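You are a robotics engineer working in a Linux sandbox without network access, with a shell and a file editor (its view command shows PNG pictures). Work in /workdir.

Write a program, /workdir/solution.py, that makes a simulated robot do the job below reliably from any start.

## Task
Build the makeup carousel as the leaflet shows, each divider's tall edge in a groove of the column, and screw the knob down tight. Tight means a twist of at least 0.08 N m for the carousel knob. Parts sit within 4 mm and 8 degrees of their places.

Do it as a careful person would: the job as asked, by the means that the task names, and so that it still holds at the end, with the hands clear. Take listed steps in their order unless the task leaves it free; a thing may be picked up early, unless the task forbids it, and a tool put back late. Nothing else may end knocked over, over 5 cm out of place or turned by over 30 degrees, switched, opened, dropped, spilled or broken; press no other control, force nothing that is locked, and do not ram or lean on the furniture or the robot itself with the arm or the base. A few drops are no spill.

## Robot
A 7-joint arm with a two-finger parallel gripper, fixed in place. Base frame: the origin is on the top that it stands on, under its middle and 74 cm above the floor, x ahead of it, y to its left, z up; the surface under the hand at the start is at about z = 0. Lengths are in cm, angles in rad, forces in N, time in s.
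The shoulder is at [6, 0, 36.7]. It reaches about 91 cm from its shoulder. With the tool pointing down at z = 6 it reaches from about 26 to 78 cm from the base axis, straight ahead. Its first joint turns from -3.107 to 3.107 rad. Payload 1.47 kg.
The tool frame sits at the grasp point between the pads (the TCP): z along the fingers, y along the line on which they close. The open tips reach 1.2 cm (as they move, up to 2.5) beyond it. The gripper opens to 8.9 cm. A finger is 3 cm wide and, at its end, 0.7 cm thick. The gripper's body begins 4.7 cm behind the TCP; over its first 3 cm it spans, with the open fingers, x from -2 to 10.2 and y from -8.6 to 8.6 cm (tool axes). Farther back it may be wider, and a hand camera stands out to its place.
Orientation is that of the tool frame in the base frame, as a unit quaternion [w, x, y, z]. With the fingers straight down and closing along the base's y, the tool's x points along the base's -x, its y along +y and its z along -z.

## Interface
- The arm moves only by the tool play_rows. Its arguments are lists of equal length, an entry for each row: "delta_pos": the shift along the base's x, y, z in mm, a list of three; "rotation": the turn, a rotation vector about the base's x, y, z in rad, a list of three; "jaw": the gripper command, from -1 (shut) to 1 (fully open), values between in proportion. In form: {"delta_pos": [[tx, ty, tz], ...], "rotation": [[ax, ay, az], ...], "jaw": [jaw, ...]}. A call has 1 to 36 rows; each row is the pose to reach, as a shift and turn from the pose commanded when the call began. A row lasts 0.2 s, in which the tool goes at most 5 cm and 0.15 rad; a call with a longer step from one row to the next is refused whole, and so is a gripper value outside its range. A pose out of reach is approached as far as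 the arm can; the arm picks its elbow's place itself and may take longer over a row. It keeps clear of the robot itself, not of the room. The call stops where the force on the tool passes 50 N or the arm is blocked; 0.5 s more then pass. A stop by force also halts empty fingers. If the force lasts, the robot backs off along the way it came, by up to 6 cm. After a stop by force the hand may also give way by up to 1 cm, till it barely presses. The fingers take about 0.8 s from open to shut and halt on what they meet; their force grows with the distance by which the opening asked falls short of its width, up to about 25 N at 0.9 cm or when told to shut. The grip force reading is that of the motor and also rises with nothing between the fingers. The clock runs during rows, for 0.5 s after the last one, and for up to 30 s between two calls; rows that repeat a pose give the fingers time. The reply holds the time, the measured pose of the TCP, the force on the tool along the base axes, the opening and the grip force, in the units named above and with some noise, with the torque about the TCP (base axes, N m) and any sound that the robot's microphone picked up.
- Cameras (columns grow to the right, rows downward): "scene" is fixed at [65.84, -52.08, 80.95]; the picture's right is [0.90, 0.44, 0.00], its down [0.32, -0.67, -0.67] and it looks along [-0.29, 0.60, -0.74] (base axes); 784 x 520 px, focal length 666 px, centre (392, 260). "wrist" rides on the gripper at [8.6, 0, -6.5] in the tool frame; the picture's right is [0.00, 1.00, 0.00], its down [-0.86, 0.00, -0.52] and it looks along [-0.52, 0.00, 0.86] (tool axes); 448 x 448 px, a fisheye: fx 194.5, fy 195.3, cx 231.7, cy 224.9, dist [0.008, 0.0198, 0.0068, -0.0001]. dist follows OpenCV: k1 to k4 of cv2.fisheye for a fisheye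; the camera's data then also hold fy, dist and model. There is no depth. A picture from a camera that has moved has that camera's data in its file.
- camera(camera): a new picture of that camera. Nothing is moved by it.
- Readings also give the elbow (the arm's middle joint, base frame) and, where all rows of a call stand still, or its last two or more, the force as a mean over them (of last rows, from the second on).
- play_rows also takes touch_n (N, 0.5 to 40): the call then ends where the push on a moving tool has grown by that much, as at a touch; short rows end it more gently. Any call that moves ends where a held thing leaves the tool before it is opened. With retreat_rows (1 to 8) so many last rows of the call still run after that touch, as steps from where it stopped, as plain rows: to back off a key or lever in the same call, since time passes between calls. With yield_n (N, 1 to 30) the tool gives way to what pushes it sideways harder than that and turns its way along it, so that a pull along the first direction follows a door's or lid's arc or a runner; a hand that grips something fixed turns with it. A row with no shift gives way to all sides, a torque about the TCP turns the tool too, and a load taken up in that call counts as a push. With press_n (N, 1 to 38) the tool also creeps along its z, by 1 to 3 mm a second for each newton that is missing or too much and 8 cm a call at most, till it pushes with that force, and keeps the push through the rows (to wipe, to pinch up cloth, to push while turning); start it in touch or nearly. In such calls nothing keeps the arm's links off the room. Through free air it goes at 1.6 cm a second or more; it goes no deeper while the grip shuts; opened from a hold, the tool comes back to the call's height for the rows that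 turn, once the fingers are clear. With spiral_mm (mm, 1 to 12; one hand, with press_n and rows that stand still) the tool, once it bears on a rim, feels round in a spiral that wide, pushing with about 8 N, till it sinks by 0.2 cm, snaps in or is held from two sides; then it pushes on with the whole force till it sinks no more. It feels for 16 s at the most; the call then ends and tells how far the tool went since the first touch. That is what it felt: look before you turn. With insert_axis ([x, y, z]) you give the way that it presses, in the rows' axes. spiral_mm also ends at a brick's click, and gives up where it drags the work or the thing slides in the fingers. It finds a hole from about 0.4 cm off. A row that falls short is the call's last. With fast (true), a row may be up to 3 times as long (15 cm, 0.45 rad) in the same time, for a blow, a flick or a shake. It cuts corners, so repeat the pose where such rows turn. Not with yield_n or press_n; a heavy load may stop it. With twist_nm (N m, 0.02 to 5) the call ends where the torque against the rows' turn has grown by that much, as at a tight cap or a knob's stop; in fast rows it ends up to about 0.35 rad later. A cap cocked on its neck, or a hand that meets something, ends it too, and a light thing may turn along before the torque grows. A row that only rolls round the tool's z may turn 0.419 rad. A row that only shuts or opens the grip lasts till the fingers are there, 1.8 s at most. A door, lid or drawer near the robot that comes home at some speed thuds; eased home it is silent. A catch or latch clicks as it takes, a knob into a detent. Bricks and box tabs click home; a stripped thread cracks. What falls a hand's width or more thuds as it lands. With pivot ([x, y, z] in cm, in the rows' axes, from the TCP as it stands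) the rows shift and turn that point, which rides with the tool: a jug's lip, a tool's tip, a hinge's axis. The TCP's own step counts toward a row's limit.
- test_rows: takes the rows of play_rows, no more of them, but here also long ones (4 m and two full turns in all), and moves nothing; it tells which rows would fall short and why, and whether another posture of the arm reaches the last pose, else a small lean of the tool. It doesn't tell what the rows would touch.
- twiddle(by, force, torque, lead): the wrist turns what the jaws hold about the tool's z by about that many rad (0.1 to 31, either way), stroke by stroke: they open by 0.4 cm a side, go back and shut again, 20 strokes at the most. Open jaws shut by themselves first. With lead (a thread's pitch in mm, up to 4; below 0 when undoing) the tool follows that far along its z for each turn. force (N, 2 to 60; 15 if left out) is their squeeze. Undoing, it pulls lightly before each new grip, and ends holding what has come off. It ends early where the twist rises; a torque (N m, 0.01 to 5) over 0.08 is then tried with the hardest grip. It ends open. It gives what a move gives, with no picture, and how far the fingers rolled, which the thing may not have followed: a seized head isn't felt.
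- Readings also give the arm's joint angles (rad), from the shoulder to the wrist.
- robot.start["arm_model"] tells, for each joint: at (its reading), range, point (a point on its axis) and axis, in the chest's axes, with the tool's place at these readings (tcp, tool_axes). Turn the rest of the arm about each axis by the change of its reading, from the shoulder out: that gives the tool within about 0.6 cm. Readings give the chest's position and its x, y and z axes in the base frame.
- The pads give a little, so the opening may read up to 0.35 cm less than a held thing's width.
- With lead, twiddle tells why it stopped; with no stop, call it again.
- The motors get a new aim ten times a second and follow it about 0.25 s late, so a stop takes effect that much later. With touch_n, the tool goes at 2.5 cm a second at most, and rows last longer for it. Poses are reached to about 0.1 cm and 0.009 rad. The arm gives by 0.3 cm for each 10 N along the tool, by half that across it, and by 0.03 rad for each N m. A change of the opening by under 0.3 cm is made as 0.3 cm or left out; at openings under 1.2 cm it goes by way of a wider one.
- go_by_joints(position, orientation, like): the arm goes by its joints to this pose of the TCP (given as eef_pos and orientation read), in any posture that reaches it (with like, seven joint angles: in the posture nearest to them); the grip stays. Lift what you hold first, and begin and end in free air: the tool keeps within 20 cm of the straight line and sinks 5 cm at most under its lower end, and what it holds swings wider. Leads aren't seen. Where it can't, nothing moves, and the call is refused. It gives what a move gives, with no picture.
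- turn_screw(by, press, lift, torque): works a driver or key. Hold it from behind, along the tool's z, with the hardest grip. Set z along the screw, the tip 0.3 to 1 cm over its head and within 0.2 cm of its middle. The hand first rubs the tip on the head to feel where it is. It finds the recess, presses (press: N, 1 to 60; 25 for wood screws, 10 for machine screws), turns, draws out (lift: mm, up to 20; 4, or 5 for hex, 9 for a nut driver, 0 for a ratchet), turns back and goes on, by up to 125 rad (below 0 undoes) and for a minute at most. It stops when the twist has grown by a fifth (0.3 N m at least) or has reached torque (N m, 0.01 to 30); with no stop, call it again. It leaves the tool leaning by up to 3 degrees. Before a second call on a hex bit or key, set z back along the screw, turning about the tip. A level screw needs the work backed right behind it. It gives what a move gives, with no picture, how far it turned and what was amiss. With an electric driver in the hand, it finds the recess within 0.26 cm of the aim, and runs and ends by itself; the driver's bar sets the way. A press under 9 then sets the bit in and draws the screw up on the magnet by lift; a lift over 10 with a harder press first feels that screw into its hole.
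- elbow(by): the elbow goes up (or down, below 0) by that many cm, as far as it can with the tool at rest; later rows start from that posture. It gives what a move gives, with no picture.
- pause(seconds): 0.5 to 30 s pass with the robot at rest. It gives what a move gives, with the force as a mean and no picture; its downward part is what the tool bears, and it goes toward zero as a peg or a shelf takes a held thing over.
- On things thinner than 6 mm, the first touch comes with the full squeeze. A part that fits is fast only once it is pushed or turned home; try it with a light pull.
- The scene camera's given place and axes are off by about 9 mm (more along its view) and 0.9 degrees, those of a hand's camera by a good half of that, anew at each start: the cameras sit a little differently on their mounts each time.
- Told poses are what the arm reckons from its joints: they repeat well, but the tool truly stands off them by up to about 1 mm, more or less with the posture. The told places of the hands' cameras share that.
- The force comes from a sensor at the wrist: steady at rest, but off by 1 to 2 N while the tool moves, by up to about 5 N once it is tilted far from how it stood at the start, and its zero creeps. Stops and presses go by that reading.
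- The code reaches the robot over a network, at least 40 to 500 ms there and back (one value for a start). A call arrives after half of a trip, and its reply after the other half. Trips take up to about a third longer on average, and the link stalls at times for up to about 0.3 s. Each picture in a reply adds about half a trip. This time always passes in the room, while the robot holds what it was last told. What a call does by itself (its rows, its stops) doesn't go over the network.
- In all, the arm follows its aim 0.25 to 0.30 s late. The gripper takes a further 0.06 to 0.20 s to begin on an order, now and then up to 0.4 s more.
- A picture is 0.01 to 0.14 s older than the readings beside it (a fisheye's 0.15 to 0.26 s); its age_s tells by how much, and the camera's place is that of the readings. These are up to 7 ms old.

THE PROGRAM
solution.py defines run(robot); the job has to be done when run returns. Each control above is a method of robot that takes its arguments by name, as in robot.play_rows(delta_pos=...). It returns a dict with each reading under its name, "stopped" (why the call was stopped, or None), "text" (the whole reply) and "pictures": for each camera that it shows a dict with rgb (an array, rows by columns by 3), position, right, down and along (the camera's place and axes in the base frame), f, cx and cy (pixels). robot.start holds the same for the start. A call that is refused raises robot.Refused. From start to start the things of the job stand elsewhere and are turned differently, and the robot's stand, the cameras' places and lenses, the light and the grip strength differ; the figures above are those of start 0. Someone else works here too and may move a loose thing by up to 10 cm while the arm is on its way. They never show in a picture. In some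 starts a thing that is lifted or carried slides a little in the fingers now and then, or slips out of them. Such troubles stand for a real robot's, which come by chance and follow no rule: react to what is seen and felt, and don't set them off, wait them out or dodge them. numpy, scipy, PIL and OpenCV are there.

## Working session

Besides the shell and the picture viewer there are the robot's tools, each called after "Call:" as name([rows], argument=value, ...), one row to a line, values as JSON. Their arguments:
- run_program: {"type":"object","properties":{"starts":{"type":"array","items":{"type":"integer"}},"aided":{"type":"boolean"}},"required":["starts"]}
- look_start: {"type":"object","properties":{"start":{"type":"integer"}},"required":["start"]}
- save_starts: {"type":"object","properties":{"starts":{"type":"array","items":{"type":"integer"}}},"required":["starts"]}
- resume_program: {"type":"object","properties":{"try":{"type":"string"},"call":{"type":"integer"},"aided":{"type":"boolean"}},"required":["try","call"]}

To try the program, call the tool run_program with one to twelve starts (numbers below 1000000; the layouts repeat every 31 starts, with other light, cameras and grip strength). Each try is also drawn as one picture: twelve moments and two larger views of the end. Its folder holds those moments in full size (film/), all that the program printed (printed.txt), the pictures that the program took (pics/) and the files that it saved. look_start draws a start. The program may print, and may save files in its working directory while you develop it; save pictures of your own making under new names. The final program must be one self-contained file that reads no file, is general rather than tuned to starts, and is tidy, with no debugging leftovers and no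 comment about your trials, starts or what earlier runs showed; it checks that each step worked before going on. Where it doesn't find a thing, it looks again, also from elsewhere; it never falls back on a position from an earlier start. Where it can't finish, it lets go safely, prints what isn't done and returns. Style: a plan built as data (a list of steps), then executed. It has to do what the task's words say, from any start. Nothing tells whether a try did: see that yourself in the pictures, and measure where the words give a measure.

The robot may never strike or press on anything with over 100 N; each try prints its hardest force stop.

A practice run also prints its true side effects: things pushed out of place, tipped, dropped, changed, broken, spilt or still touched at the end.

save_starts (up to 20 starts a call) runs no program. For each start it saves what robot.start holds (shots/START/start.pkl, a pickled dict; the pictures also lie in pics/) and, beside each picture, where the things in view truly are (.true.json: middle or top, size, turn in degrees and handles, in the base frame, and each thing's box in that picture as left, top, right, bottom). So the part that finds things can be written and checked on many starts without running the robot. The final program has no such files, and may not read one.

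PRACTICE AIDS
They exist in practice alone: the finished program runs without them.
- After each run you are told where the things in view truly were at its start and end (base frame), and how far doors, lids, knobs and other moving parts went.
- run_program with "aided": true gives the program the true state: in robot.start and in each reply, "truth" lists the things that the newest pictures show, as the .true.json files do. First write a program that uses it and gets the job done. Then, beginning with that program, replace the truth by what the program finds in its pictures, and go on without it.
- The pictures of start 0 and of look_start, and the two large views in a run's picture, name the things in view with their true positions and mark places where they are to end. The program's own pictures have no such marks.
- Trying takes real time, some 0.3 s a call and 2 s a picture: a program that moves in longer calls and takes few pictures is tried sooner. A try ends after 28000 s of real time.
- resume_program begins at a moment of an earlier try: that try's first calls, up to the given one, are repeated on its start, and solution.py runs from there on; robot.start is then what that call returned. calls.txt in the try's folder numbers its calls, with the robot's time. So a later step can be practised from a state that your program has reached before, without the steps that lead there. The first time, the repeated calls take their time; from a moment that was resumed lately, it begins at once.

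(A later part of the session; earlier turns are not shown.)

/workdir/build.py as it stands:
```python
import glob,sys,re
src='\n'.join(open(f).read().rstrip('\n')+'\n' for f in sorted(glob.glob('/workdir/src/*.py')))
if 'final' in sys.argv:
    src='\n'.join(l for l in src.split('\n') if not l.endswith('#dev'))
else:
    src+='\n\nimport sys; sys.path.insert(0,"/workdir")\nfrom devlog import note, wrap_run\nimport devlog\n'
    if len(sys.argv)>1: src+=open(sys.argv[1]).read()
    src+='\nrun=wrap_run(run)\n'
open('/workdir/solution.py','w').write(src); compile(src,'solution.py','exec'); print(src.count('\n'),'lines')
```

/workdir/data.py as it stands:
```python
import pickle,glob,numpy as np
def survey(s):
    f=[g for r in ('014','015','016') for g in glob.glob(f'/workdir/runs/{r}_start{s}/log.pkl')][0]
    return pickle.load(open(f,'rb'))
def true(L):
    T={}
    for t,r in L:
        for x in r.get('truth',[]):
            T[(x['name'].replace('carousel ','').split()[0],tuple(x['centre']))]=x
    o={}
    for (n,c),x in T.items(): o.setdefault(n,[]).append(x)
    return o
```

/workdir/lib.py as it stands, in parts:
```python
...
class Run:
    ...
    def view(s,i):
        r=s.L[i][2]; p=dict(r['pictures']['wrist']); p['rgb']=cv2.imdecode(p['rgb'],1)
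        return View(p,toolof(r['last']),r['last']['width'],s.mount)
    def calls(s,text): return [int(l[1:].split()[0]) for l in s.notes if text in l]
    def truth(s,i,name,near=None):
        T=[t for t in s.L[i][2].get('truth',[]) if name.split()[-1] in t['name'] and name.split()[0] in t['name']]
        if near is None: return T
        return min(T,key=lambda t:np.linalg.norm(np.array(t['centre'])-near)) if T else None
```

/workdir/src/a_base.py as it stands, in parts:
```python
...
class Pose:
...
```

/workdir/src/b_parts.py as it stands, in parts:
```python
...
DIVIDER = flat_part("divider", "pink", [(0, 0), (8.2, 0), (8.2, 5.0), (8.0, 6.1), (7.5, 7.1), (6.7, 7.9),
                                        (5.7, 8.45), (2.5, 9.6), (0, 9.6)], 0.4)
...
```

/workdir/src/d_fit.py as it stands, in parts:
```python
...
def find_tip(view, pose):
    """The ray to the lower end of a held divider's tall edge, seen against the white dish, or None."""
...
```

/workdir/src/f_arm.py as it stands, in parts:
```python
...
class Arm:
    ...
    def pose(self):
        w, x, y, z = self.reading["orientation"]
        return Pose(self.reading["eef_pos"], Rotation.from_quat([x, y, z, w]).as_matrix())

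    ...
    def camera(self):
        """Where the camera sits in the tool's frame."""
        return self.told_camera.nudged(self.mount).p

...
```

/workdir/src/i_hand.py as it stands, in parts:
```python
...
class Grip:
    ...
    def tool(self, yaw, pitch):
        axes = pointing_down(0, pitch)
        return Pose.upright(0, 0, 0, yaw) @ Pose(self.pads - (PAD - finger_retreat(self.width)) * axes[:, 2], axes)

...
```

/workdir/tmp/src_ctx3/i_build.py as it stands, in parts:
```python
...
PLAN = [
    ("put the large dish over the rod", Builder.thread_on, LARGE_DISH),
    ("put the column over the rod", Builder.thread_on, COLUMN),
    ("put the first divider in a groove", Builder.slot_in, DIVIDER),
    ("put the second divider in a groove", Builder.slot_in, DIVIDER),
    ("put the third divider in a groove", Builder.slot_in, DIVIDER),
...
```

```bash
            gaps.append(cylinder_gaps(points - self.foot.p, 0.8, ROD_TIP.height))
            gaps += [thing.gaps(points) for thing in self.carousel()]
        gaps += [thing.gaps(points) for thing in self.loose + self.block if thing not in without]
        return np.min(gaps, axis=0)

    def clearance(self, points, without=()):
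        return self.gaps(points, without).min()

    def has_space_for(self, part, pose):
        """Rules out drawings on the leaflet, and pieces of the robot or of other things."""
        others = [thing for thing in self.loose if thing.part is part] + [FOOT] * (part is FOOT)
        return self.clearance(pose([part.middle]), others) > (0.3 if part.colour == "pink" else 1.0)

    def confusing(self, part):
        """Bodies that could be taken for the part or hide it, each as points that span it."""
        things = [thing for thing in self.loose + self.block if thing.part.colour == part.colour or thing.part.height > 5]
        things += [thing for thing in self.carousel()[1:] if thing.part is not LARGE_DISH or part is SMALL_DISH]
        if part is SMALL_DISH or part is LARGE_DISH:
            things = [thing for thing in things if thing.part.colour == "white"]
        bodies = [thing.corners for thing in things]
        if self.leaflet is not None:
            low, high = LEAFLET.corners[:2], LEAFLET.corners[2:]
            face = np.linspace(np.linspace(*low, 7), np.linspace(*high[::-1], 7), 5)
            bodies += [self.leaflet(face[i:i + 2, j:j + 2].reshape(-1, 3)) for i in range(4) for j in range(6)]
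        return bodies
E
rm src/h_job.py src/i_build.py
cat > src/h_scout.py <<'E'

# ---------------------------------------------------------------- moving about and finding things

SURVEY_HEIGHT, SIGHT_HEIGHT = 40.0, 18.5
CLEAR_HEIGHT = ROD_TIP.height + 1.6     # the hand travels above this
CARRY_HEIGHT = CLEAR_HEIGHT + 1.0       # and what it holds above this
COUNTS = {LARGE_DISH: 1, COLUMN: 1, DIVIDER: 3, SMALL_DISH: 1, KNOB: 1}


class Scout:
    """Moves the hand about the table and keeps track of what stands where."""

    def __init__(self, robot):
        self.arm = Arm(robot)
        self.room = Room()
        self.held = None    # with its pose in the tool's frame
        self.random = np.random.default_rng(0)
        scene = robot.start["pictures"]["scene"]
        self.workplace = scene["position"] - np.array(scene["along"]) * scene["position"][2] / scene["along"][2]

    # -- moving

    def body(self):
        points = hand_points(self.arm.width)
        return points if self.held is None else np.vstack([points, self.held.corners])

    def lifted(self, tool):
        """The pose, raised until the hand and its load are above everything that stands on the table."""
        lack = CLEAR_HEIGHT - tool(self.body())[:, 2].min()
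        if self.held is not None:
            lack = max(lack, CARRY_HEIGHT - tool(self.held.corners)[:, 2].min())
        return tool.shifted(max(lack, 0) * UP)

    def cross(self, goal):
        """Up, across at the lowest height that is clear, and down to the goal; tells whether it got there."""
        arm, body, step = self.arm, self.body(), 4.0 if self.held is None else 3.0
        lowest = max(self.lifted(pose).p[2] for pose in (arm.aim, goal))
        for height in np.arange(lowest, max(lowest + 1, 46), 2.5):
            way = crossing(arm.aim, goal, height, step)
            if min(self.room.clearance(pose(body)) for pose in way) > 1.2:
                break
        rise = line(arm.aim, way[0], step) if way[0].p[2] > arm.aim.p[2] + 0.1 else []
        descent = line(way[-1], goal, step) if np.linalg.norm(way[-1].p - goal.p) > 0.01 else []
        arrived = arm.play(rise + way + descent)
        if arm.reading["stopped"] and "short" not in arm.reading["stopped"]:
            raise Trouble(f"the arm was stopped on its way ({arm.reading['stopped']})")
        return arrived

    def straighten_arm(self, goal):
        """Brings the elbow back over the line to the wrist, high up in free air short of the goal."""
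        gate = self.lifted(goal).shifted(6 * UP)
        gate = self.free_pose(gate.shifted(heading(bearing(gate.p)) * (40 - flat(wrist_of(gate) - SHOULDER))))
        self.cross(gate)
        note("straighten", round(self.arm.elbow_swing, 1))  #dev
        self.arm.jump(gate)

    def travel(self, goal):
        """Goes over everything to above the goal, and feels its way down from there."""
        arm, goal = self.arm, within_reach(goal)
        above = within_reach(self.lifted(goal))
        cramped = flat(wrist_of(goal) - SHOULDER) < 29
        swing = arm.elbow_swing + 10 * np.linalg.norm(turn_between(arm.aim.R, goal.R)) * cramped
        if swing > (7 if cramped else 16 if self.held is None else 24):
            self.straighten_arm(above)
        if not self.cross(above):
            self.straighten_arm(above)
            if not self.cross(above):
                raise Trouble("the arm does not get there")
        if above.p[2] > goal.p[2] + 0.05 and arm.feel(goal.p - above.p, 5, 0.5):
            raise Trouble("the hand met something on its way down")

    def free_pose(self, pose):
        """The pose, brought within reach and raised until the hand is clear there."""
        body, pose = self.body(), self.lifted(pose)
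        while self.room.clearance(within_reach(pose)(body)) < 1.2 and pose.p[2] < SURVEY_HEIGHT:
            pose = pose.shifted(UP)
        return within_reach(pose)

    def sight_pose(self, point, axes, height=SIGHT_HEIGHT):
        """The tool's pose with the camera straight over the point."""
        return self.free_pose(Pose(point - axes @ self.arm.camera, axes).at_height(height))

    def look_from(self, pose):
        self.travel(pose)
        return self.arm.look()

    # -- finding

    def twists(self):
        return np.array([2.1, 0, -2.1]) * np.copysign(1, twist_of(self.arm.aim))

    def station(self, point, height):
        away = np.clip(flat(point - SHOULDER), 34, 50 if self.room.leaflet is None else 64)
        return (SHOULDER + away * heading(bearing(point))) * [1, 1, 0] + UP * height

    def survey(self, point, height=SURVEY_HEIGHT):
        """Three views from round a point."""
        centre = self.station(point, height)
        yaws = bearing(centre) + self.twists()
        return [self.look_from(self.free_pose(Pose(centre + 4 * heading(yaw), pointing_down(yaw)))) for yaw in yaws]

    def stations(self):
        """Places from which to look over the table, the likeliest first."""
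        centre = self.station(self.workplace, 0)
        outward, sideways = heading(bearing(centre)), heading(bearing(centre) + np.pi / 2)
        return [centre + 18 * shift for shift in (0, sideways - outward / 2, -sideways - outward / 2, outward)]

    def spot(self, views, part, span=55, base=0.0):
        """Poses at which these views show the part standing."""
        centre = np.mean([view.tool.p for view in views], axis=0)
        guesses = divider_guesses(views, centre, span) if part is DIVIDER else round_guesses(views, part, centre, span, base)
        return [pose for pose in best_matches(views, part, guesses) if base or self.room.has_space_for(part, pose)]

    def spot_dividers(self, views):
        """From afar they merge into one pink patch, so that patch gets a survey of its own."""
        centre = np.mean([view.tool.p for view in views], axis=0)
        patches = sorted(blobs(views, DIVIDER, centre, 55, 5.0), key=lambda blob: -blob[2])
        points = [np.r_[middle, 0] for middle, _, _ in patches]
        points = [point for point in points if self.room.has_space_for(DIVIDER, Pose(point))]
        if not points:
            return []
        near = np.mean([point for point in points if flat(point - points[0]) < 13], axis=0)
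        return self.spot(self.survey(near, 26), DIVIDER, 25)

    def missing(self):
        known = [thing.part for thing in self.room.loose + self.room.built]
        return [part for part, count in COUNTS.items() if known.count(part) < count]

    def take_stock(self, views):
        """Enters those of the missing parts that the views show."""
        for part in self.missing():
            for pose in (self.spot_dividers(views) if part is DIVIDER else self.spot(views, part))[:COUNTS[part]]:
                if all(flat(pose(part.middle) - thing.middle) > 3 for thing in self.room.loose):
                    self.room.add(Thing(part, pose))

    def get_bearings(self):
        """Finds the leaflet and the foot, calibrates the camera over the foot and finds the other parts."""
        arm, room = self.arm, self.room
        arm.move(arm.aim.at_height(SURVEY_HEIGHT), 4)
        first = self.station(self.workplace, SURVEY_HEIGHT)
        self.cross(Pose(first, turn(UP * (bearing(first) - bearing(arm.aim.p))) @ arm.aim.R))
        yaw = bearing(first) + self.twists()[0]
        arm.jump(Pose(first + 4 * heading(yaw), pointing_down(yaw)))
        for station in self.stations():
            views = self.survey(station)
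            room.leaflet = room.leaflet or find_leaflet(views, station, 60)
            feet = self.spot(views, FOOT)
            if feet and self.calibrate(views, feet[0]):
                break
        else:
            raise Trouble("the foot was not found")
        room.places.append(room.foot.p[:2])
        self.take_stock(views)
        for station in [room.foot.p, *self.stations()[1:]]:
            if self.missing():
                self.take_stock(self.survey(station))
        note("stock", [(t.part.name, np.round(t.middle, 1).tolist()) for t in room.loose])  #dev

    def calibrate(self, views, foot):
        """Works out the camera's mount from the foot, its rod and the dishes; tells whether all agrees."""
        arm, room = self.arm, self.room
        room.foot = foot
        marks = [(FOOT, foot)] + [(part, pose) for part in (LARGE_DISH, SMALL_DISH) for pose in self.spot(views, part)[:1]]
        axes = [pointing_down(bearing(foot.p) + twist) for twist in self.twists()]
        middling = [self.look_from(self.sight_pose(foot.p - 5 * axes[0][:, 0], axes[0], 30)),
                    self.look_from(self.sight_pose(foot.p + 3 * axes[0][:, 0], axes[0], 21))]
        seen = views + middling
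        arm.mount, (room.foot, *_), share = calibrate(seen, [(*mark, seen) for mark in marks], arm.mount, (14, 8, 4, 2, 1.5), 0.3)
        note("rough", np.round(arm.mount, 3), share)  #dev
        close = [self.look_from(self.sight_pose(room.foot.p, each)) for each in axes]
        marks = [(FOOT, room.foot, middling + close), (ROD_TIP, room.foot, close)]
        arm.mount, (room.foot, _), share = calibrate(seen + close, marks, arm.mount, (3, 2, 1.5), 1.0)
        note("fine", np.round(arm.mount, 3), share, np.round(room.foot.p, 2))  #dev
        views += middling
        return share > 0.7 and min(likeness([view], FOOT, room.foot) for view in close) > 0.6

    def spot_fallen(self, views, part, centre, span):
        """(likeness, pose) of the best match for the part, standing or not, that is no other known thing."""
        views = [view.without(self.room.confusing(part)) for view in views]
        step = span / 45
        points = np.mgrid[-span:span:step, -span:span:step, 0.3:15:step].reshape(3, -1).T + centre * [1, 1, 0]
        seen = np.ma.masked_invalid([view.sample(view.shade(part), points) for view in views])
        points = points[(seen.mean(0).filled(0) > 0.8) & (seen.count(0) >= 2)]
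        points = points[self.room.fixture_gaps(points) > 0.3]
        if not len(points):
            return 0.0, None
        guesses = fallen_guesses(views, part, self.random.choice(points, 320), self.random)
        poses = [fit_outline(views, part, guess, TUMBLING, (4, 2, 2)) for guess in guesses]
        standing = self.spot(views, part, span + 8)
        matches = [(likeness(views, part, pose) + 0.03 * (pose in standing), pose) for pose in poses + standing]
        note("matches", [(round(s, 2), np.round(p(part.middle), 1).tolist(), round(p.R[2, 2], 2)) for s, p in sorted(matches, key=lambda m: -m[0])[:3]])  #dev
        return max(matches, key=lambda match: match[0])

    def search(self, part, last_seen):
        """Looks for a lost part: first round where it was last seen, then all over the table."""
        for station in [last_seen, *self.stations()]:
            score, pose = self.spot_fallen(self.survey(station, 36), part, station, 45)
            if score > 0.3:
                middle = pose(part.middle)
                score, pose = self.spot_fallen(self.survey(middle, 22 + middle[2] / 2), part, middle, 12)
                if score > 0.5:
                    return Thing(part, pose)
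        raise Trouble(f"the {part.name} was not found")

    def examine(self, view, thing):
        """The thing's exact pose from a view from above, or None if it isn't there any more."""
        pose = fit_outline([view], thing.part, thing.pose)
        note("examine", thing.part.name, np.round(pose(thing.part.middle) - thing.middle, 2), round(likeness([view], thing.part, pose), 2))  #dev
        if likeness([view], thing.part, pose) < 0.5:
            return None
        if thing.part is DIVIDER or not thing.standing:
            return pose
        if thing.part is COLUMN:
            exact, share = fit_column(view, pose)
        else:
            exact, share = fit_rim(view, thing.part, pose, FLOATING[:3] if thing.part.colour == "white" else SLIDING)
        note("   exact", np.round(exact.p, 2), np.round(exact.p - pose.p, 2), round(share, 2))  #dev
        return exact.at_height(pose.p[2]) if share > 0.6 and abs(exact.p[2] - pose.p[2]) < 0.6 else None
E
cat > src/i_hand.py <<'E'

# ---------------------------------------------------------------- taking and putting down

PAD = 1.4                                   # from the TCP to the middle of the shut pads
PITCHES = np.arange(-20, 20) * np.pi / 20
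ALL_ROUND = np.arange(28) * np.pi / 14


@dataclass(eq=False)
class Grip:
    """A way to hold a part. The tool's yaws are in the part's frame, and the pads' middle turns with them."""
    part: Part
    yaws: list
    pads: tuple
    opening: float
    width: float
    builds: bool = True     # whether the part can be built in from this grip

    def tool(self, yaw, pitch):
        axes = pointing_down(0, pitch)
        return Pose.upright(0, 0, 0, yaw) @ Pose(self.pads - (PAD - finger_retreat(self.width)) * axes[:, 2], axes)

    @property
    def advance(self):
        """How far the fingertips move ahead as they close."""
        return finger_retreat(self.opening) - finger_retreat(self.width)


GRIPS = [
    Grip(LARGE_DISH, ALL_ROUND, (0, 9.35, 1.7), 2.4, 0.44),
    Grip(LARGE_DISH, ALL_ROUND, (0, -9.35, 1.7), 2.4, 0.44),
    Grip(COLUMN, ALL_ROUND, (0, 0, 8.1), 6.4, 3.96),
    Grip(COLUMN, ALL_ROUND, (0, 0, 1.9), 6.4, 3.96),
    Grip(DIVIDER, [np.pi], (-3.6, 0, 7.0), 2.2, 0.40),
    Grip(DIVIDER, [0], (3.6, 0, 7.0), 2.2, 0.40, builds=False),
    Grip(DIVIDER, [np.pi / 2], (0, -4.1, 4.0), 8.9, 8.2, builds=False),
    Grip(DIVIDER, [-np.pi / 2], (0, 4.1, 4.0), 8.9, 8.2, builds=False),
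    Grip(SMALL_DISH, ALL_ROUND, (0, 5.95, 1.7), 2.4, 0.56),
    Grip(SMALL_DISH, ALL_ROUND, (0, -5.95, 1.7), 2.4, 0.56),
    Grip(KNOB, ALL_ROUND, (0, 0, 2.3), 5.4, 2.96),
]


@dataclass(eq=False)
class Grasp:
    """A grip on a thing as it lies."""
    grip: Grip
    tool: Pose              # in the part's frame
    pitch: float            # of the tool when the part is upright
    final: bool = False     # whether the part is built in from it, or put down first
    grazing: bool = False   # whether the fingertips go right down to what the part lies on


def way_out(tool):
    """The steepest direction in which the open fingers leave a part."""
    return unit(UP - tool.R[2, 1] * tool.R[:, 1])


def putting_pitch(grasp):
    """The tool's pitch for putting the part down: upright if the hand allows it, else on its side, or None."""
    corners, hand = grasp.tool.inverse()(grasp.grip.part.corners), hand_points(grasp.grip.width)
    for quarter in (0, 1, -1) if grasp.grip.width > 1 else (0,):
        pitch = wrap(grasp.pitch + quarter * np.pi / 2)
        up = pointing_down(0, pitch)[2]
        if -0.8 < pitch < 1.3 and (hand @ up).min() > (corners @ up).min():
            return pitch
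    return None


class Handler(Scout):
    """Takes things, keeps track of them in the hand and puts them down."""

    def __init__(self, robot):
        super().__init__(robot)
        self.grasp = None
        self.bias = np.zeros(3)     # of the held part's place as pictures give it
        self.misses = 0             # failed attempts at the present step

    # -- choosing a grasp

    def conceivable_grasps(self, thing):
        """(cost, grasp) for all that the arm can reach, cheapest first."""
        options = []
        for grip in (grip for grip in GRIPS if grip.part is thing.part):
            for yaw, pitch in itertools.product(grip.yaws, PITCHES):
                grasp = Grasp(grip, grip.tool(yaw, pitch), pitch)
                tool = thing.pose @ grasp.tool
                lean = np.arccos(min(-tool.R[2, 2], 1))
                if lean > 1.0 or abs(twist_of(tool)) > MAX_TWIST or overreach(tool) or overreach(tool.shifted(4 * UP)):
                    continue
                grasp.final = grip.builds and abs(pitch) < 0.5 and (thing.standing or thing.part.colour != "gold")
                chance = self.random.uniform(0, 0.3 * self.misses)
                options.append((0.1 * abs(twist_of(tool)) + 3 * lean + 4 * (not grasp.final) + chance, grasp))
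        return sorted(options, key=lambda option: option[0])

    def fit_fingers(self, thing, grasp):
        """Draws a grasp back until the fingertips are free; tells whether they still reach the part."""
        tool = thing.pose @ grasp.tool
        back, tip = way_out(tool), finger_points(grasp.grip.opening)[0] + grasp.grip.advance * UP
        tips = tool(np.vstack([tip, tip * [1, -1, 1]]))
        depth = ((tool([0, 0, PAD - finger_retreat(grasp.grip.width)]) - tips) @ back).max()
        for rise in np.arange(0, depth, 0.05):
            points = tips + rise * back
            if min(self.room.clearance(points, [thing]), thing.gaps(points).min() - 0.15, points[:, 2].min()) > 0.07:
                grasp.tool = thing.pose.inverse() @ tool.shifted(rise * back)
                grasp.grazing = depth - rise < 0.5
                return not grasp.grazing or grasp.grip.width > 8
        return False

    def choose_grasp(self, thing):
        """The grasp that gets on with the job best and leaves the hand the most room."""
        best, best_score = None, -np.inf
        for cost, grasp in self.conceivable_grasps(thing):
            if 3 - cost < best_score:
                break
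            if not self.fit_fingers(thing, grasp):
                continue
            tool, hand = thing.pose @ grasp.tool, hand_points(grasp.grip.opening)
            points = np.vstack([tool(hand) + rise * way_out(tool) for rise in (0, 2, 4, 8)])
            room = self.room.clearance(points, [thing])
            pitch = grasp.pitch if grasp.final else putting_pitch(grasp)
            if pitch is not None and min(room, thing.gaps(points).min() - 0.1, points[:, 2].min()) > 0.05:
                score = min(room, 3) - 0.5 / (room + 0.1) - cost - 5 * (abs(pitch - grasp.pitch) > 1) - 0.5 * abs(pitch)
                if score > best_score:
                    best, best_score = grasp, score
        if best is None:
            raise Trouble(f"there is no way to take the {thing.part.name}")
        note("grasp", thing.part.name, round(best_score, 2), best.grip.pads, round(best.pitch, 2), best.final, best.grazing, "twist", round(twist_of(thing.pose @ best.tool), 2))  #dev
        return best

    # -- taking

    def find(self, part):
        """A loose part of that kind: a fallen one first, else the nearest."""
        things = [thing for thing in self.room.loose if thing.part is part]
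        if not things:
            self.room.add(self.search(part, self.room.foot.p))
            return self.room.loose[-1]
        return min(things, key=lambda thing: (thing.standing, thing.pose.p[2], flat(thing.middle - SHOULDER)))

    def find_again(self, thing):
        self.room.loose.remove(thing)
        self.room.add(self.search(thing.part, thing.middle))

    def take(self, part):
        """Ends with the part held so that it can be built in."""
        for _ in range(4):
            if self.held is None:
                self.pick_up(self.find(part))
            if self.grasp.final:
                return
            self.put_down()
        raise Trouble(f"the {part.name} does not come to stand")

    def pick_up(self, thing):
        """Makes sure of the thing's place from right above, grips it and lifts it."""
        arm, part, grasp = self.arm, thing.part, self.choose_grasp(thing)
        tool = thing.pose @ grasp.tool
        arm.open_to(grasp.grip.opening)
        pose = self.examine(self.look_from(self.sight_pose(thing.middle, tool.R)), thing)
        if pose is None:
            self.find_again(thing)
            raise Trouble(f"the {part.name} was no longer where it had been")
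        if part.radius and thing.standing:
            grasp.tool = Pose(axes=pose.R.T @ thing.pose.R) @ grasp.tool
        thing.pose, tool = pose, pose @ grasp.tool
        back = way_out(tool)
        view = self.look_from(tool.shifted(back * (((thing.corners - tool.p) @ back).max() + 4.6)))
        again = fit_outline([view], part, pose)
        note("hover", np.round(again(part.middle) - thing.middle, 2), round(likeness([view], part, pose), 2))  #dev
        if flat(again(part.middle) - thing.middle) > 0.5 or likeness([view], part, pose) < 0.3:
            raise Trouble(f"the {part.name} has moved")
        self.close_on(thing, grasp)
        arm.move(arm.aim.shifted(2.2 * back), 0.6)
        self.draw_out()

    def close_on(self, thing, grasp):
        arm, part, tool = self.arm, thing.part, thing.pose @ grasp.tool
        back = way_out(tool)
        if arm.feel(tool.p + back * grasp.grazing * 0.6 - arm.aim.p, 4):
            raise Trouble(f"the fingers met something on the way to the {part.name}")
        if grasp.grazing and arm.feel(-1.3 * back, 3, 0.08):
            arm.move(arm.aim.shifted(back * (grasp.grip.advance + 0.05)))
        arm.open_to(0)
        note("gripped", arm.width, np.round(arm.pose.p - tool.p, 2))  #dev
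        if abs(arm.width - grasp.grip.width) > 0.25:
            raise Trouble(f"the fingers did not close on the {part.name}")
        error = np.r_[tool.inverse()(arm.pose.p), turn_between(tool.R, arm.pose.R) @ tool.R]
        self.room.loose.remove(thing)
        self.held, self.grasp = Thing(part, grasp.tool.nudged(error * [1, 0, 1, 0, 1, 0]).inverse()), grasp
        if grasp.final and part.colour == "gold":
            self.bias = self.pictured_pose(arm.look()).p - self.held.pose.p
            note("bias", np.round(self.bias, 2))  #dev

    def draw_out(self):
        """Moves a part that lay under something sideways until the way up is free."""
        start, body = self.arm.aim, self.body()
        for distance, angle in itertools.product(np.arange(0, 14, 1.5), np.arange(0, 2 * np.pi, np.pi / 8)):
            goal = start.shifted(distance * heading(angle))
            rising = min(self.room.fixture_gaps(goal.shifted(rise * UP)(body)).min() for rise in range(2, 12, 2))
            if rising > min(1.2, 0.8 + distance) and not overreach(goal) and (
                    not distance or min(self.room.clearance(pose(body)) for pose in line(start, goal, 2)) > 0.3):
                note("draw out", distance, angle)  #dev
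                return self.arm.move(goal, 1.5) if distance else None

    # -- holding

    def check_grip(self):
        if abs(self.arm.width - self.grasp.grip.width) > 0.35:
            raise Slipped("it slipped out of the fingers")

    def held_height(self):
        return self.arm.pose(self.held.pose.p)[2]

    def pictured_pose(self, view):
        """The held column's or knob's pose in the tool's frame."""
        pose, share = fit_held(view, self.held.part, view.tool @ self.held.pose)
        note("   pictured", np.round(view.tool.inverse()(pose.p) - self.held.pose.p, 2), round(share, 2), np.round(np.degrees(turn_between(self.held.pose.R, view.tool.R.T @ pose.R)), 1))  #dev
        return view.tool.inverse() @ pose if share > 0.6 else self.held.pose.shifted(self.bias)

    # -- putting down

    def free_spot(self, pitch):
        """The tool's pose that rests the held part on a bare patch of the table, within easy reach."""
        room, body = self.room, self.body()
        sides = ConvexHull(room.places, qhull_options="QJ").equations
        rest = -(self.held.corners @ pointing_down(0, pitch)[2]).min()
        best, best_score = None, 0
        for away, angle, twist in itertools.product(range(30, 62, 3), np.arange(-1.2, 1.2, 0.08), (-1.2, 1.2)):
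            angle += bearing(room.foot.p)
            tool = Pose(SHOULDER + away * heading(angle), pointing_down(angle + twist, pitch)).at_height(rest)
            thing = Thing(self.held.part, tool @ self.held.pose)
            beyond = (sides @ np.r_[thing.middle[:2], 1]).max()
            space = min(room.clearance(thing.corners), 9) - 0.5 * max(beyond, 0) - self.random.uniform(0, 0.3 * self.misses)
            if beyond < 4 and space + 4 > best_score and not overreach(tool):
                hand = min(room.clearance(tool.shifted(rise * UP)(body)) for rise in (0, 5, 10))
                score = space + min(hand, 4) - (thing.part is DIVIDER) * max(abs(wrap(thing.pose.yaw + np.pi - angle)) - 2, 0)
                if hand > 1 and score > best_score:
                    best, best_score = tool, score
        if best is None:
            raise Trouble(f"there is no room to put the {self.held.part.name} down")
        note("spot", np.round(best.p, 1), round(best_score, 1), round(pitch, 2))  #dev
        return best

    def put_down(self):
        """Rests the held part on the table, upright if the grasp allows it, to be taken anew."""
        arm, part, pitch = self.arm, self.held.part, putting_pitch(self.grasp)
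        pitch = self.grasp.pitch if pitch is None else pitch
        tool = self.free_spot(pitch)
        self.travel(tool.shifted(3 * UP))
        self.check_grip()
        arm.feel(-3.6 * UP, 2.5, 0.15)
        self.check_grip()
        pose = arm.pose @ self.held.pose
        note("put down", np.round(pose.p, 2), np.round(pose.R[2], 3))  #dev
        if abs(pitch - self.grasp.pitch) < 1:
            pose = Pose.upright(*pose.p[:2], 0, pose.yaw)
        self.room.add(Thing(part, pose))
        self.release()

    def release(self):
        """Opens the fingers and draws them up, clear of the part."""
        self.arm.open_to(self.grasp.grip.opening)
        self.held = None
        self.arm.move(self.arm.aim.shifted(5 * UP), 1.2)
E
cat > src/j_build.py <<'E'

# ---------------------------------------------------------------- building

SEATS = {LARGE_DISH: 1.8, COLUMN: 2.2, DIVIDER: 2.2, SMALL_DISH: 12.2, KNOB: 13.8}    # heights of undersides
KNOB_TIGHT = 13.05
COLUMN_TOP = SEATS[COLUMN] + COLUMN.height
HOLE_TOP = {LARGE_DISH: 0.4, SMALL_DISH: 0.8}
GROOVE_ENTRY, GROOVE_BOTTOM = 1.2, 0.88     # distances of a divider's tall edge from the rod
PECKS = [radius * heading(2 * np.pi * k / count) for radius, count in ((0, 1), (0.18, 6), (0.36, 10)) for k in range(count)]


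class Builder(Handler):
    """Puts the parts on the carousel."""

    def built(self, part):
        return [thing for thing in self.room.built if thing.part is part]

    # -- seeing

    def top_disc(self):
        return [thing for thing in self.room.carousel() if thing.part.radius > 5][-1]

    def see_carousel(self, view):
        """Updates the carousel's place from a view from above; tells whether it is there."""
        room, disc = self.room, self.top_disc()
        view = view.without([view.tool(self.held.corners)] if self.held else [])
        pose = fit_outline([view], disc.part, disc.pose)
        pose, share = fit_rim(view, disc.part, pose, FLOATING[:3] if room.built else SLIDING)
        note("carousel", disc.part.name, np.round(pose.p - disc.pose.p, 2), round(share, 2), round(likeness([view], disc.part, pose), 2))  #dev
        if share < 0.55 or likeness([view], disc.part, pose) < 0.2 or abs(pose.p[2] - disc.pose.p[2]) > 0.7:
            return False
        room.foot = Pose(pose.p * [1, 1, 0])
        tip, share = fit_rim(view, ROD_TIP, room.foot)  #dev
        note("   tip", np.round(tip.p - room.foot.p, 2), round(share, 2))  #dev
        if self.built(COLUMN) and not self.built(SMALL_DISH):
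            column = self.built(COLUMN)[0]
            pose, share = fit_column(view, room.foot @ column.pose)
            note("   column", np.round(pose.p - room.foot.p, 2), round(np.degrees(wrap(pose.yaw - column.pose.yaw)), 1), round(share, 2))  #dev
            if share < 0.6:
                return False
            room.foot = Pose(pose.p * [1, 1, 0])
            spin = Pose.upright(0, 0, 0, pose.yaw - column.pose.yaw)
            for thing in room.built:
                thing.pose = spin @ thing.pose
        return True

    def find_carousel(self):
        """Looks for the carousel anew, by its widest disc."""
        room = self.room
        disc = room.carousel()[min(len(room.built), 1)]
        for station in [room.foot.p, *self.stations()]:
            views = self.survey(station, 36)
            views = [view.without([view.tool(self.held.corners)] if self.held else []) for view in views]
            for pose in self.spot(views, disc.part, 30, disc.pose.p[2]):
                room.foot = Pose(pose.p * [1, 1, 0])
                return
        raise Trouble("the carousel was not found")

    def look_at_carousel(self, axes, height=SIGHT_HEIGHT):
        """A view from straight over the rod, after which the carousel's place is known exactly."""
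        for _ in range(3):
            view = self.look_from(self.sight_pose(self.room.foot.p, axes, height))
            before = self.room.foot.p
            if not self.see_carousel(view):
                self.find_carousel()
            elif flat(self.room.foot.p - before) < 0.5:
                return view
        raise Trouble("the carousel does not look as it should")

    def see_held(self, view):
        """Updates the place of the held round part in the hand."""
        self.check_grip()
        part, held = self.held.part, self.held.pose
        if part in HOLE_TOP:
            hole = held([0, 0, HOLE_TOP[part]])
            ray = find_hole(view, view.tool(hole))
            if ray is None:
                raise Trouble(f"the hole of the {part.name} is not to be seen")
            eye, ray = view.tool.inverse()(view.camera.p), ray @ view.tool.R
            self.held.pose = held.shifted(eye + ray * (hole[1] - eye[1]) / ray[1] - hole)
        else:
            pose = self.pictured_pose(view).shifted(-self.bias)
            if np.linalg.norm(pose.p - held.p) > 0.28:
                self.held.pose = pose
        note("held", part.name, np.round(self.held.pose.p, 2), np.round(self.held.pose.p - held.p, 2))  #dev

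    def see_tip(self, view, height=None):
        """Updates the held divider's place from its lower corner, whose height may be known from a touch."""
        self.check_grip()
        pose, eye = view.tool @ self.held.pose, view.camera.p
        ray = find_tip(view, pose)
        if ray is None:
            raise Trouble("the divider's corner is not to be seen")
        if height is None:
            height = min(eye[2] + ray[2] * ((pose.p - eye) @ pose.R[:, 0]) / (ray @ pose.R[:, 0]), pose.p[2])
        corner = eye + ray * (height - eye[2]) / ray[2]
        note("tip", np.round((corner - pose.p) @ pose.R, 2))  #dev
        self.held.pose = Pose(view.tool.inverse()(corner), self.held.pose.R)

    def confirm(self, thing):
        """Looks from the side of the hand whether a part just let go sits in its place, and enters it as built."""
        room, part = self.room, thing.part
        pose = room.foot @ thing.pose
        yaws = [self.arm.aim.yaw] if part.radius else pose.yaw + np.array([1, -1]) * np.pi / 2
        yaw = min(yaws, key=lambda yaw: abs(wrap(yaw - bearing(pose.p))))
        self.arm.open_to(8.9)
        view = self.look_from(self.free_pose(Pose(pose(part.middle), pointing_down(yaw)).at_height(pose.p[2] + part.height + 7)))
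        if part.colour == "white":
            seen, share = fit_rim(view, part, fit_outline([view], part, pose), FLOATING[:3])
        else:
            seen = fit_outline([view], part, pose, np.c_[[UP, pose.R[:, 0]], np.zeros((2, 3))][:1 + (part is DIVIDER)])
        note("confirm", part.name, np.round((seen.p - pose.p) @ pose.R, 2), round(likeness([view], part, seen), 2))  #dev
        return np.linalg.norm(seen.p - pose.p) < 0.5 and likeness([view], part, seen) > 0.2

    def leave(self, thing):
        """Lets go of a part on the carousel and enters it as built if it is seen to sit in its place."""
        self.release()
        if not self.confirm(thing):
            self.room.add(self.search(thing.part, self.room.foot.p))
            raise Trouble(f"the {thing.part.name} does not sit in its place")
        self.room.built.append(thing)

    # -- putting parts on

    def choose_seat(self, yaws, offset=0.0):
        """Of the given directions of the held part on the carousel, the one that suits the arm best."""
        def score(yaw):
            seat = Pose.upright(*self.room.foot.p[:2], SEATS[self.held.part], yaw) @ Pose([offset, 0, 0])
            tools = [seat.at_height(z) @ self.held.pose.inverse() for z in (seat.p[2], 8, CARRY_HEIGHT) if z >= seat.p[2]]
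            room = min(self.room.clearance(tool(hand), [FOOT]) for tool in tools)
            twist = abs(twist_of(tools[0]))
            return min(room, 4) - 0.3 * twist - 10 * (twist > MAX_TWIST) - 10 * max(abs(overreach(tool)) for tool in tools)

        hand = hand_points(self.grasp.grip.opening)
        return max(yaws, key=score)

    def holding_at(self, point, yaw):
        """The tool's pose with the held part upright at that point."""
        return Pose.upright(*point, yaw) @ self.held.pose.inverse()

    def lower(self, height, hanging):
        """Lowers the held part along its guide, easing off sideways loads, until it is borne or that low."""
        arm, before = self.arm, np.inf
        while height + 0.1 < self.held_height() < before - 0.1:
            before = self.held_height()
            if arm.feel(-UP * (before - height), 6):
                arm.play([arm.aim])
                note("   load", round(self.held_height(), 2), np.round(arm.force - hanging, 1))  #dev
                arm.play([arm.aim.shifted((arm.force - hanging) * [0.03, 0.03, 0])])
        self.check_grip()

    def is_caught(self):
        """Whether the rod keeps the held part from moving sideways."""
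        arm, start = self.arm, self.arm.aim
        caught = [arm.feel(start.p + 0.4 * side * start.R[:, 1] - arm.aim.p, 2.5, 0.05) for side in (1, -1)]
        note("caught", caught)  #dev
        arm.move(start)
        return all(caught)

    def thread_on(self, part):
        """Puts a round part over the rod and lowers it onto its seat."""
        arm, room = self.arm, self.room
        self.take(part)
        turns = np.add.outer(GROOVES, [0, -0.3, 0.3]).ravel() if part is COLUMN else np.arange(0, 2 * np.pi, 0.2)
        yaw = self.choose_seat(bearing(room.foot.p) + np.pi + turns)
        self.see_held(self.look_at_carousel(self.holding_at(room.foot.p, yaw).R))
        self.travel(self.holding_at(room.foot.p + UP * CARRY_HEIGHT, yaw))
        for index, peck in enumerate(PECKS):
            if index % 6 == 0:
                self.see_held(arm.look())
            over = room.foot.p + peck + UP * (ROD_TIP.height + 0.7)
            arm.settle(self.held.pose.p, over, self.holding_at(over, yaw).R)
            hanging = arm.force
            arm.feel(-UP * 2.0, 3.5, 0.12)
            self.check_grip()
            note("entry", np.round(peck, 2), round(self.held_height(), 2))  #dev
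            if self.is_caught() if part is KNOB else self.held_height() < ROD_TIP.height - 0.8:
                break
            if self.held_height() > ROD_TIP.height + 0.4:
                raise Trouble(f"the {part.name} met the rod too early")
        else:
            raise Trouble(f"the {part.name} does not go onto the rod")
        if part is not KNOB:
            self.lower(SEATS[part] - 0.5, hanging)
        note("seat", round(self.held_height(), 2), np.round(arm.force - hanging, 1))  #dev
        if self.held_height() > SEATS[part] + 0.8:
            raise Trouble(f"the {part.name} did not go down to its seat")
        self.leave(Thing(part, Pose.upright(0, 0, SEATS[part], yaw)))

    def slot_in(self, part):
        """Slides a divider down a free groove of the column, tall edge first."""
        arm, room, column = self.arm, self.room, self.built(COLUMN)[0]
        self.take(part)
        free = [angle for angle in GROOVES
                if all(abs(wrap(column.pose.yaw + angle - thing.pose.yaw)) > 1 for thing in self.built(DIVIDER))]
        groove = self.choose_seat(column.pose.yaw + np.array(free), GROOVE_BOTTOM) - column.pose.yaw

        def at(out, beside, height):
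            yaw = column.pose.yaw + groove
            return self.holding_at(Pose.upright(*room.foot.p, yaw)([out, beside, height]), yaw)

        self.look_at_carousel(at(0, 0, 0).R)
        touched = None
        for beside in (0, 0, 0.08, -0.08, 0.16, -0.16):
            self.travel(at(3.2, 0, COLUMN_TOP + 1.5))
            view = arm.look()
            self.see_tip(view, None if touched is None else COLUMN_TOP + view.tool.p[2] - touched)
            if not self.see_carousel(view):
                raise Trouble("the carousel is no longer where it was")
            arm.move(at(3.2, 0, COLUMN_TOP + 1.5))
            entry = at(GROOVE_ENTRY, beside, COLUMN_TOP + 1.5)
            arm.settle(self.held.pose.p, entry(self.held.pose.p), entry.R)
            blocked = arm.feel(-UP * 3.2, 4, 0.15)
            self.check_grip()
            note("entry", beside, round(self.held_height(), 2), blocked)  #dev
            if not blocked:
                break
            touched = arm.pose.p[2]
        else:
            raise Trouble("the divider does not go into the groove")
        hanging, outward = arm.force, heading(column.pose.yaw + groove)
        self.lower(LARGE_DISH.height + SEATS[LARGE_DISH] + 1.0, hanging)
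        note("down", round(self.held_height(), 2))  #dev
        arm.feel(-1.3 * outward, 2, 0.05)
        note("pushed", round(flat(arm.pose(self.held.pose.p) - room.foot.p), 2))  #dev
        self.lower(SEATS[part] - 1.2, hanging)
        note("seat", round(self.held_height(), 2))  #dev
        if self.held_height() > SEATS[part] + 1.2:
            raise Trouble("the divider did not go down to its seat")
        self.leave(Thing(part, Pose.upright(0, 0, SEATS[part], column.pose.yaw + groove) @ Pose([GROOVE_BOTTOM, 0, 0])))

    def screw_down(self, part):
        """Turns the knob until it stops, tightens it and looks whether it has gone down."""
        arm, room, knob = self.arm, self.room, self.built(part)[0]
        axes = pointing_down(bearing(room.foot.p))
        self.look_at_carousel(axes, 22)
        arm.open_to(5.4)
        self.travel(Pose(room.foot.p + UP * (knob.pose.p[2] + 3.7), axes))
        for _ in range(5):
            stopped = arm.twiddle(by=20, force=15, torque=0.15, lead=1.25)
            note("twiddle", arm.reading["eef_pos"], arm.reading["moment"])  #dev
            if stopped:
                break
        arm.open_to(5.4)
        arm.move(arm.aim.shifted(5 * UP), 1.2)
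        if not stopped or not self.confirm(Thing(part, knob.pose.at_height(KNOB_TIGHT))):
            raise Trouble("the knob is not tight")

    # -- when things go wrong

    def recover(self, trouble):
        """Gets the hand clear; looks for a part that has fallen, and puts down one that keeps failing."""
        arm = self.arm
        self.misses += 1
        if self.held is not None and isinstance(trouble, Slipped):
            lost = Thing(self.held.part, arm.pose @ self.held.pose)
            self.held = None
            arm.open_to(self.grasp.grip.opening)
            arm.move(self.lifted(arm.aim), 2)
            arm.open_to(8.9)
            self.room.add(self.search(lost.part, lost.middle))
        elif self.held is not None:
            arm.move(self.lifted(arm.aim), 1.5)
            self.grasp.final &= self.misses % 2
        else:
            arm.open_to(arm.width + 2)
            arm.move(self.lifted(arm.aim), 2)

    def carry_out(self, title, action, part):
        """Tries a step until it works or has failed too often."""
        self.misses, trouble = 0, None
        while True:
            try:
                if trouble:
                    self.recover(trouble)
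                note("STEP", title)  #dev
                return action(self, part)
            except Trouble as latest:
                print(f"{title}: {latest}")
                note("TROUBLE", latest)  #dev
                trouble = latest
                if self.misses >= 8:
                    raise


PLAN = [
    ("put the large dish over the rod", Builder.thread_on, LARGE_DISH),
    ("put the column over the rod", Builder.thread_on, COLUMN),
    ("put the first divider in a groove", Builder.slot_in, DIVIDER),
    ("put the second divider in a groove", Builder.slot_in, DIVIDER),
    ("put the third divider in a groove", Builder.slot_in, DIVIDER),
    ("put the small dish over the rod", Builder.thread_on, SMALL_DISH),
    ("set the knob on the rod", Builder.thread_on, KNOB),
    ("screw the knob down tight", Builder.screw_down, KNOB),
]


def run(robot):
    builder = Builder(robot)
    steps = list(PLAN)
    try:
        builder.get_bearings()
        while steps:
            builder.carry_out(*steps[0])
            steps.pop(0)
    except Trouble as trouble:
        print(f"Stopping because {trouble}. Not done: {'; '.join(title for title, _, _ in steps)}.")
    else:
        print("The carousel is built and its knob is tight.")
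E
grep -h "<<" runs/020_*/notes.txt runs/018*/notes.txt | sed 's/^[^<]*<<//' | cut -c1-170 | sed 's/[0-9.]\+/N/g' | sort | uniq -c | sort -rn | head -20
```

```text
     28  elbow out of reach, approached as far as the arm can: row N
     21  play_rows out of reach, approached as far as the arm can: row N (row N: the arm would meet the robot's body; short by N cm and N rad)
     10  twiddle fingers rolled: N | strokes: N
      5  twiddle fingers rolled: N | strokes: N | stopped: the twist at the wrist rose to the torque asked for
      2  play_rows stopped in row N: the held thing left the tool; the commanded pose is now the measured one
      2  play_rows heard: thud | stopped in row N: the held thing left the tool; the commanded pose is now the measured one
```

```bash
cd /workdir && sed -i 's/if arm.reading\["stopped"\] and "short" not in arm.reading\["stopped"\]:/if arm.reading["stopped"]:/' src/h_scout.py
cat > t.py <<'E'
from lib import *
import time
def note(*a): print('    ',*a)
# tip finder on logged pictures
for s in (1,11,5,10,12):
    R=Run(f'020_start{s}')
    for i in R.calls('TRUEHELD divider'):
        v=R.view(i); pose=v.tool@Pose([3.6,0,9.1],np.diag([-1,1,-1.]))
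        ray=find_tip(v,pose); eye=v.camera.p
        t=R.truth(i,'divider',pose(DIVIDER.middle))
        tr=np.round((np.array(t['centre'])-pose(DIVIDER.middle))@pose.R,2)
        if ray is None: print(s,i,None,tr); continue
        c=eye+ray*((pose.p-eye)@pose.R[:,0])/(ray@pose.R[:,0])
        print(s,i,np.round((c-pose.p)@pose.R,2),tr)
E
python t.py; python build.py
```

```text
1 137 [ 0.   -0.02 -0.4 ] [-0.16 -0.11 -0.03]
1 140 None [-0.13 -0.08  0.04]
1 165 [ 0.   -0.06 -1.3 ] [-0.04  0.02 -0.56]
1 168 None [-0.01  0.03 -0.52]
1 233 [-0.   -0.02 -0.4 ] [-0.17  0.09  0.01]
1 236 None [-0.18  0.08 -0.04]
11 132 [-0.   -0.16 -2.3 ] [-0.13 -0.08 -2.07]
11 135 None [-0.13 -0.13 -2.08]
5 125 [-0.   -0.01 -0.4 ] [-0.02 -0.02  0.05]
5 128 None [0.05 0.   0.09]
5 151 [ 0.    0.03 -0.3 ] [-0.07  0.04  0.01]
5 154 None [-0.03  0.02  0.02]
5 176 [-0.   -0.19 -3.  ] [-0.08 -0.02 -2.35]
5 179 None [-0.09 -0.1  -2.36]
10 132 [ 0.    0.02 -0.6 ] [-0.04 -0.05  0.02]
10 135 None [-0.05 -0.06  0.02]
10 162 [-0.    0.02 -0.5 ] [-0.08  0.04 -0.04]
10 165 None [-0.07  0.09 -0.03]
10 192 [-0.    0.06 -0.1 ] [ 0.09  0.09 -0.05]
10 195 None [ 0.07  0.15 -0.03]
12 180 [-0.   -0.03 -0.4 ] [-0.17  0.    0.05]
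12 183 None [-0.15 -0.01  0.08]
12 216 [-0.   0.   0.1] [ 0.11 -0.09  0.07]
12 219 None [ 0.03 -0.05  0.07]
12 246 [-0.   -0.03 -0.3 ] [-0.02  0.03  0.03]
12 249 None [-0.01  0.06  0.06]
1643 lines
```

Call:
run_program(starts=[2,3,11], aided=true)

```text
start 2: the program ran to its end; ended at 747 s after 326 calls; force stops 0; side effects: none; picture: runs/021_start2/film.png
truly, at the start (base frame, cm): carousel foot middle [42.7, 12.7, 7.1], turned 121.0 degrees; large carousel dish middle [23.7, 23.2, 1.4], turned 137.0 degrees; grooved column middle [32.5, 36.6, 5.0], turned 35.0 degrees; carousel divider middle [36.3, -7.1, 5.4], turned -156.0 degrees; carousel divider middle [38.3, -11.7, 5.4], turned -156.0 degrees; carousel divider middle [40.3, -16.3, 5.4], turned -156.0 degrees; small carousel dish middle [57.4, -1.4, 1.2], turned 42.0 degrees; carousel knob middle [25.4, 5.0, 1.7], turned -131.0 degrees; leaflet middle [59.4, 32.7, 13.3], turned -45.0 degrees
truly, at the end (base frame, cm): large carousel dish middle [42.6, 12.7, 3.2], turned 124.0 degrees; carousel divider middle [37.6, 12.5, 7.0], turned -178.0 degrees; carousel divider middle [45.2, 8.4, 7.0], turned -59.0 degrees; carousel divider middle [45.1, 17.0, 7.0], turned 60.0 degrees; small carousel dish middle [42.6, 12.7, 13.4], turned 67.0 degrees; carousel knob middle [42.7, 12.7, 14.7], turned -82.0 degrees; leaflet middle [59.4, 32.7, 13.3], turned -45.0 degrees; slotted block middle [38.3, -11.7, 1.1], turned -66.0 degrees
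solution.py:1149: RuntimeWarning: invalid value encountered in arccos
  lean = np.arccos(min(-tool.R[2, 2], 1))
The carousel is built and its knob is tight.

start 3: the program ran to its end; ended at 683 s after 315 calls; force stops 0; side effects: none; picture: runs/021_start3/film.png
truly, at the start (base frame, cm): carousel foot middle [50.7, -14.4, 7.1], turned -134.0 degrees; large carousel dish middle [23.0, -9.3, 1.4], turned 128.0 degrees; grooved column middle [37.6, -25.1, 5.0], turned -86.0 degrees; carousel divider middle [37.7, -36.6, 5.4], turned -138.0 degrees; carousel divider middle [41.0, -40.4, 5.4], turned -138.0 degrees; carousel divider middle [44.4, -44.1, 5.4], turned -138.0 degrees; small carousel dish middle [71.9, -28.5, 1.2], turned -163.0 degrees; carousel knob middle [54.9, -1.8, 1.7], turned 12.0 degrees; slotted block middle [41.0, -40.4, 1.1], turned -48.0 degrees
truly, at the end (base frame, cm): large carousel dish middle [50.7, -14.4, 3.2], turned -170.0 degrees; carousel divider middle [46.5, -11.5, 7.0], turned 144.0 degrees; carousel divider middle [50.2, -19.4, 7.0], turned -95.0 degrees; carousel divider middle [55.2, -12.2, 7.0], turned 25.0 degrees; small carousel dish middle [50.6, -14.4, 13.4], turned -154.0 degrees; carousel knob middle [50.7, -14.4, 14.7], turned 134.0 degrees; leaflet middle [65.7, 6.3, 13.3], turned -45.0 degrees; slotted block middle [41.1, -40.4, 1.1], turned -48.0 degrees
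solution.py:1149: RuntimeWarning: invalid value encountered in arccos
  lean = np.arccos(min(-tool.R[2, 2], 1))
The carousel is built and its knob is tight.

start 11: the program ran to its end; ended at 804 s after 338 calls; force stops 0; side effects: none; picture: runs/021_start11/film.png
truly, at the start (base frame, cm): carousel foot middle [45.4, 29.8, 7.1], turned -88.0 degrees; large carousel dish middle [20.6, 23.2, 1.4], turned 178.0 degrees; grooved column middle [32.2, 44.4, 5.0], turned 88.0 degrees; carousel divider middle [63.5, 28.2, 5.4], turned -108.0 degrees; carousel divider middle [68.2, 26.6, 5.4], turned -108.0 degrees; carousel divider middle [73.0, 25.0, 5.4], turned -108.0 degrees; small carousel dish middle [45.8, 46.9, 1.2], turned -12.0 degrees; carousel knob middle [40.4, 14.0, 1.7], turned -131.0 degrees; slotted block middle [68.2, 26.6, 1.1], turned -18.0 degrees
truly, at the end (base frame, cm): large carousel dish middle [45.4, 29.7, 3.2], turned -106.0 degrees; carousel divider middle [42.3, 25.8, 7.0], turned -127.0 degrees; carousel divider middle [50.3, 28.9, 7.0], turned -10.0 degrees; small carousel dish middle [45.3, 29.7, 13.4], turned -16.0 degrees; carousel knob middle [45.4, 29.8, 14.7], turned -19.0 degrees; slotted block middle [68.3, 26.6, 1.1], turned -18.0 degrees; leaflet middle [45.7, 66.3, 13.3], turned -1.0 degrees
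solution.py:1149: RuntimeWarning: invalid value encountered in arccos
  lean = np.arccos(min(-tool.R[2, 2], 1))
put the small dish over the rod: the fingers met something on the way to the small dish
put the small dish over the rod: the small dish was no longer where it had been
The carousel is built and its knob is tight.
```

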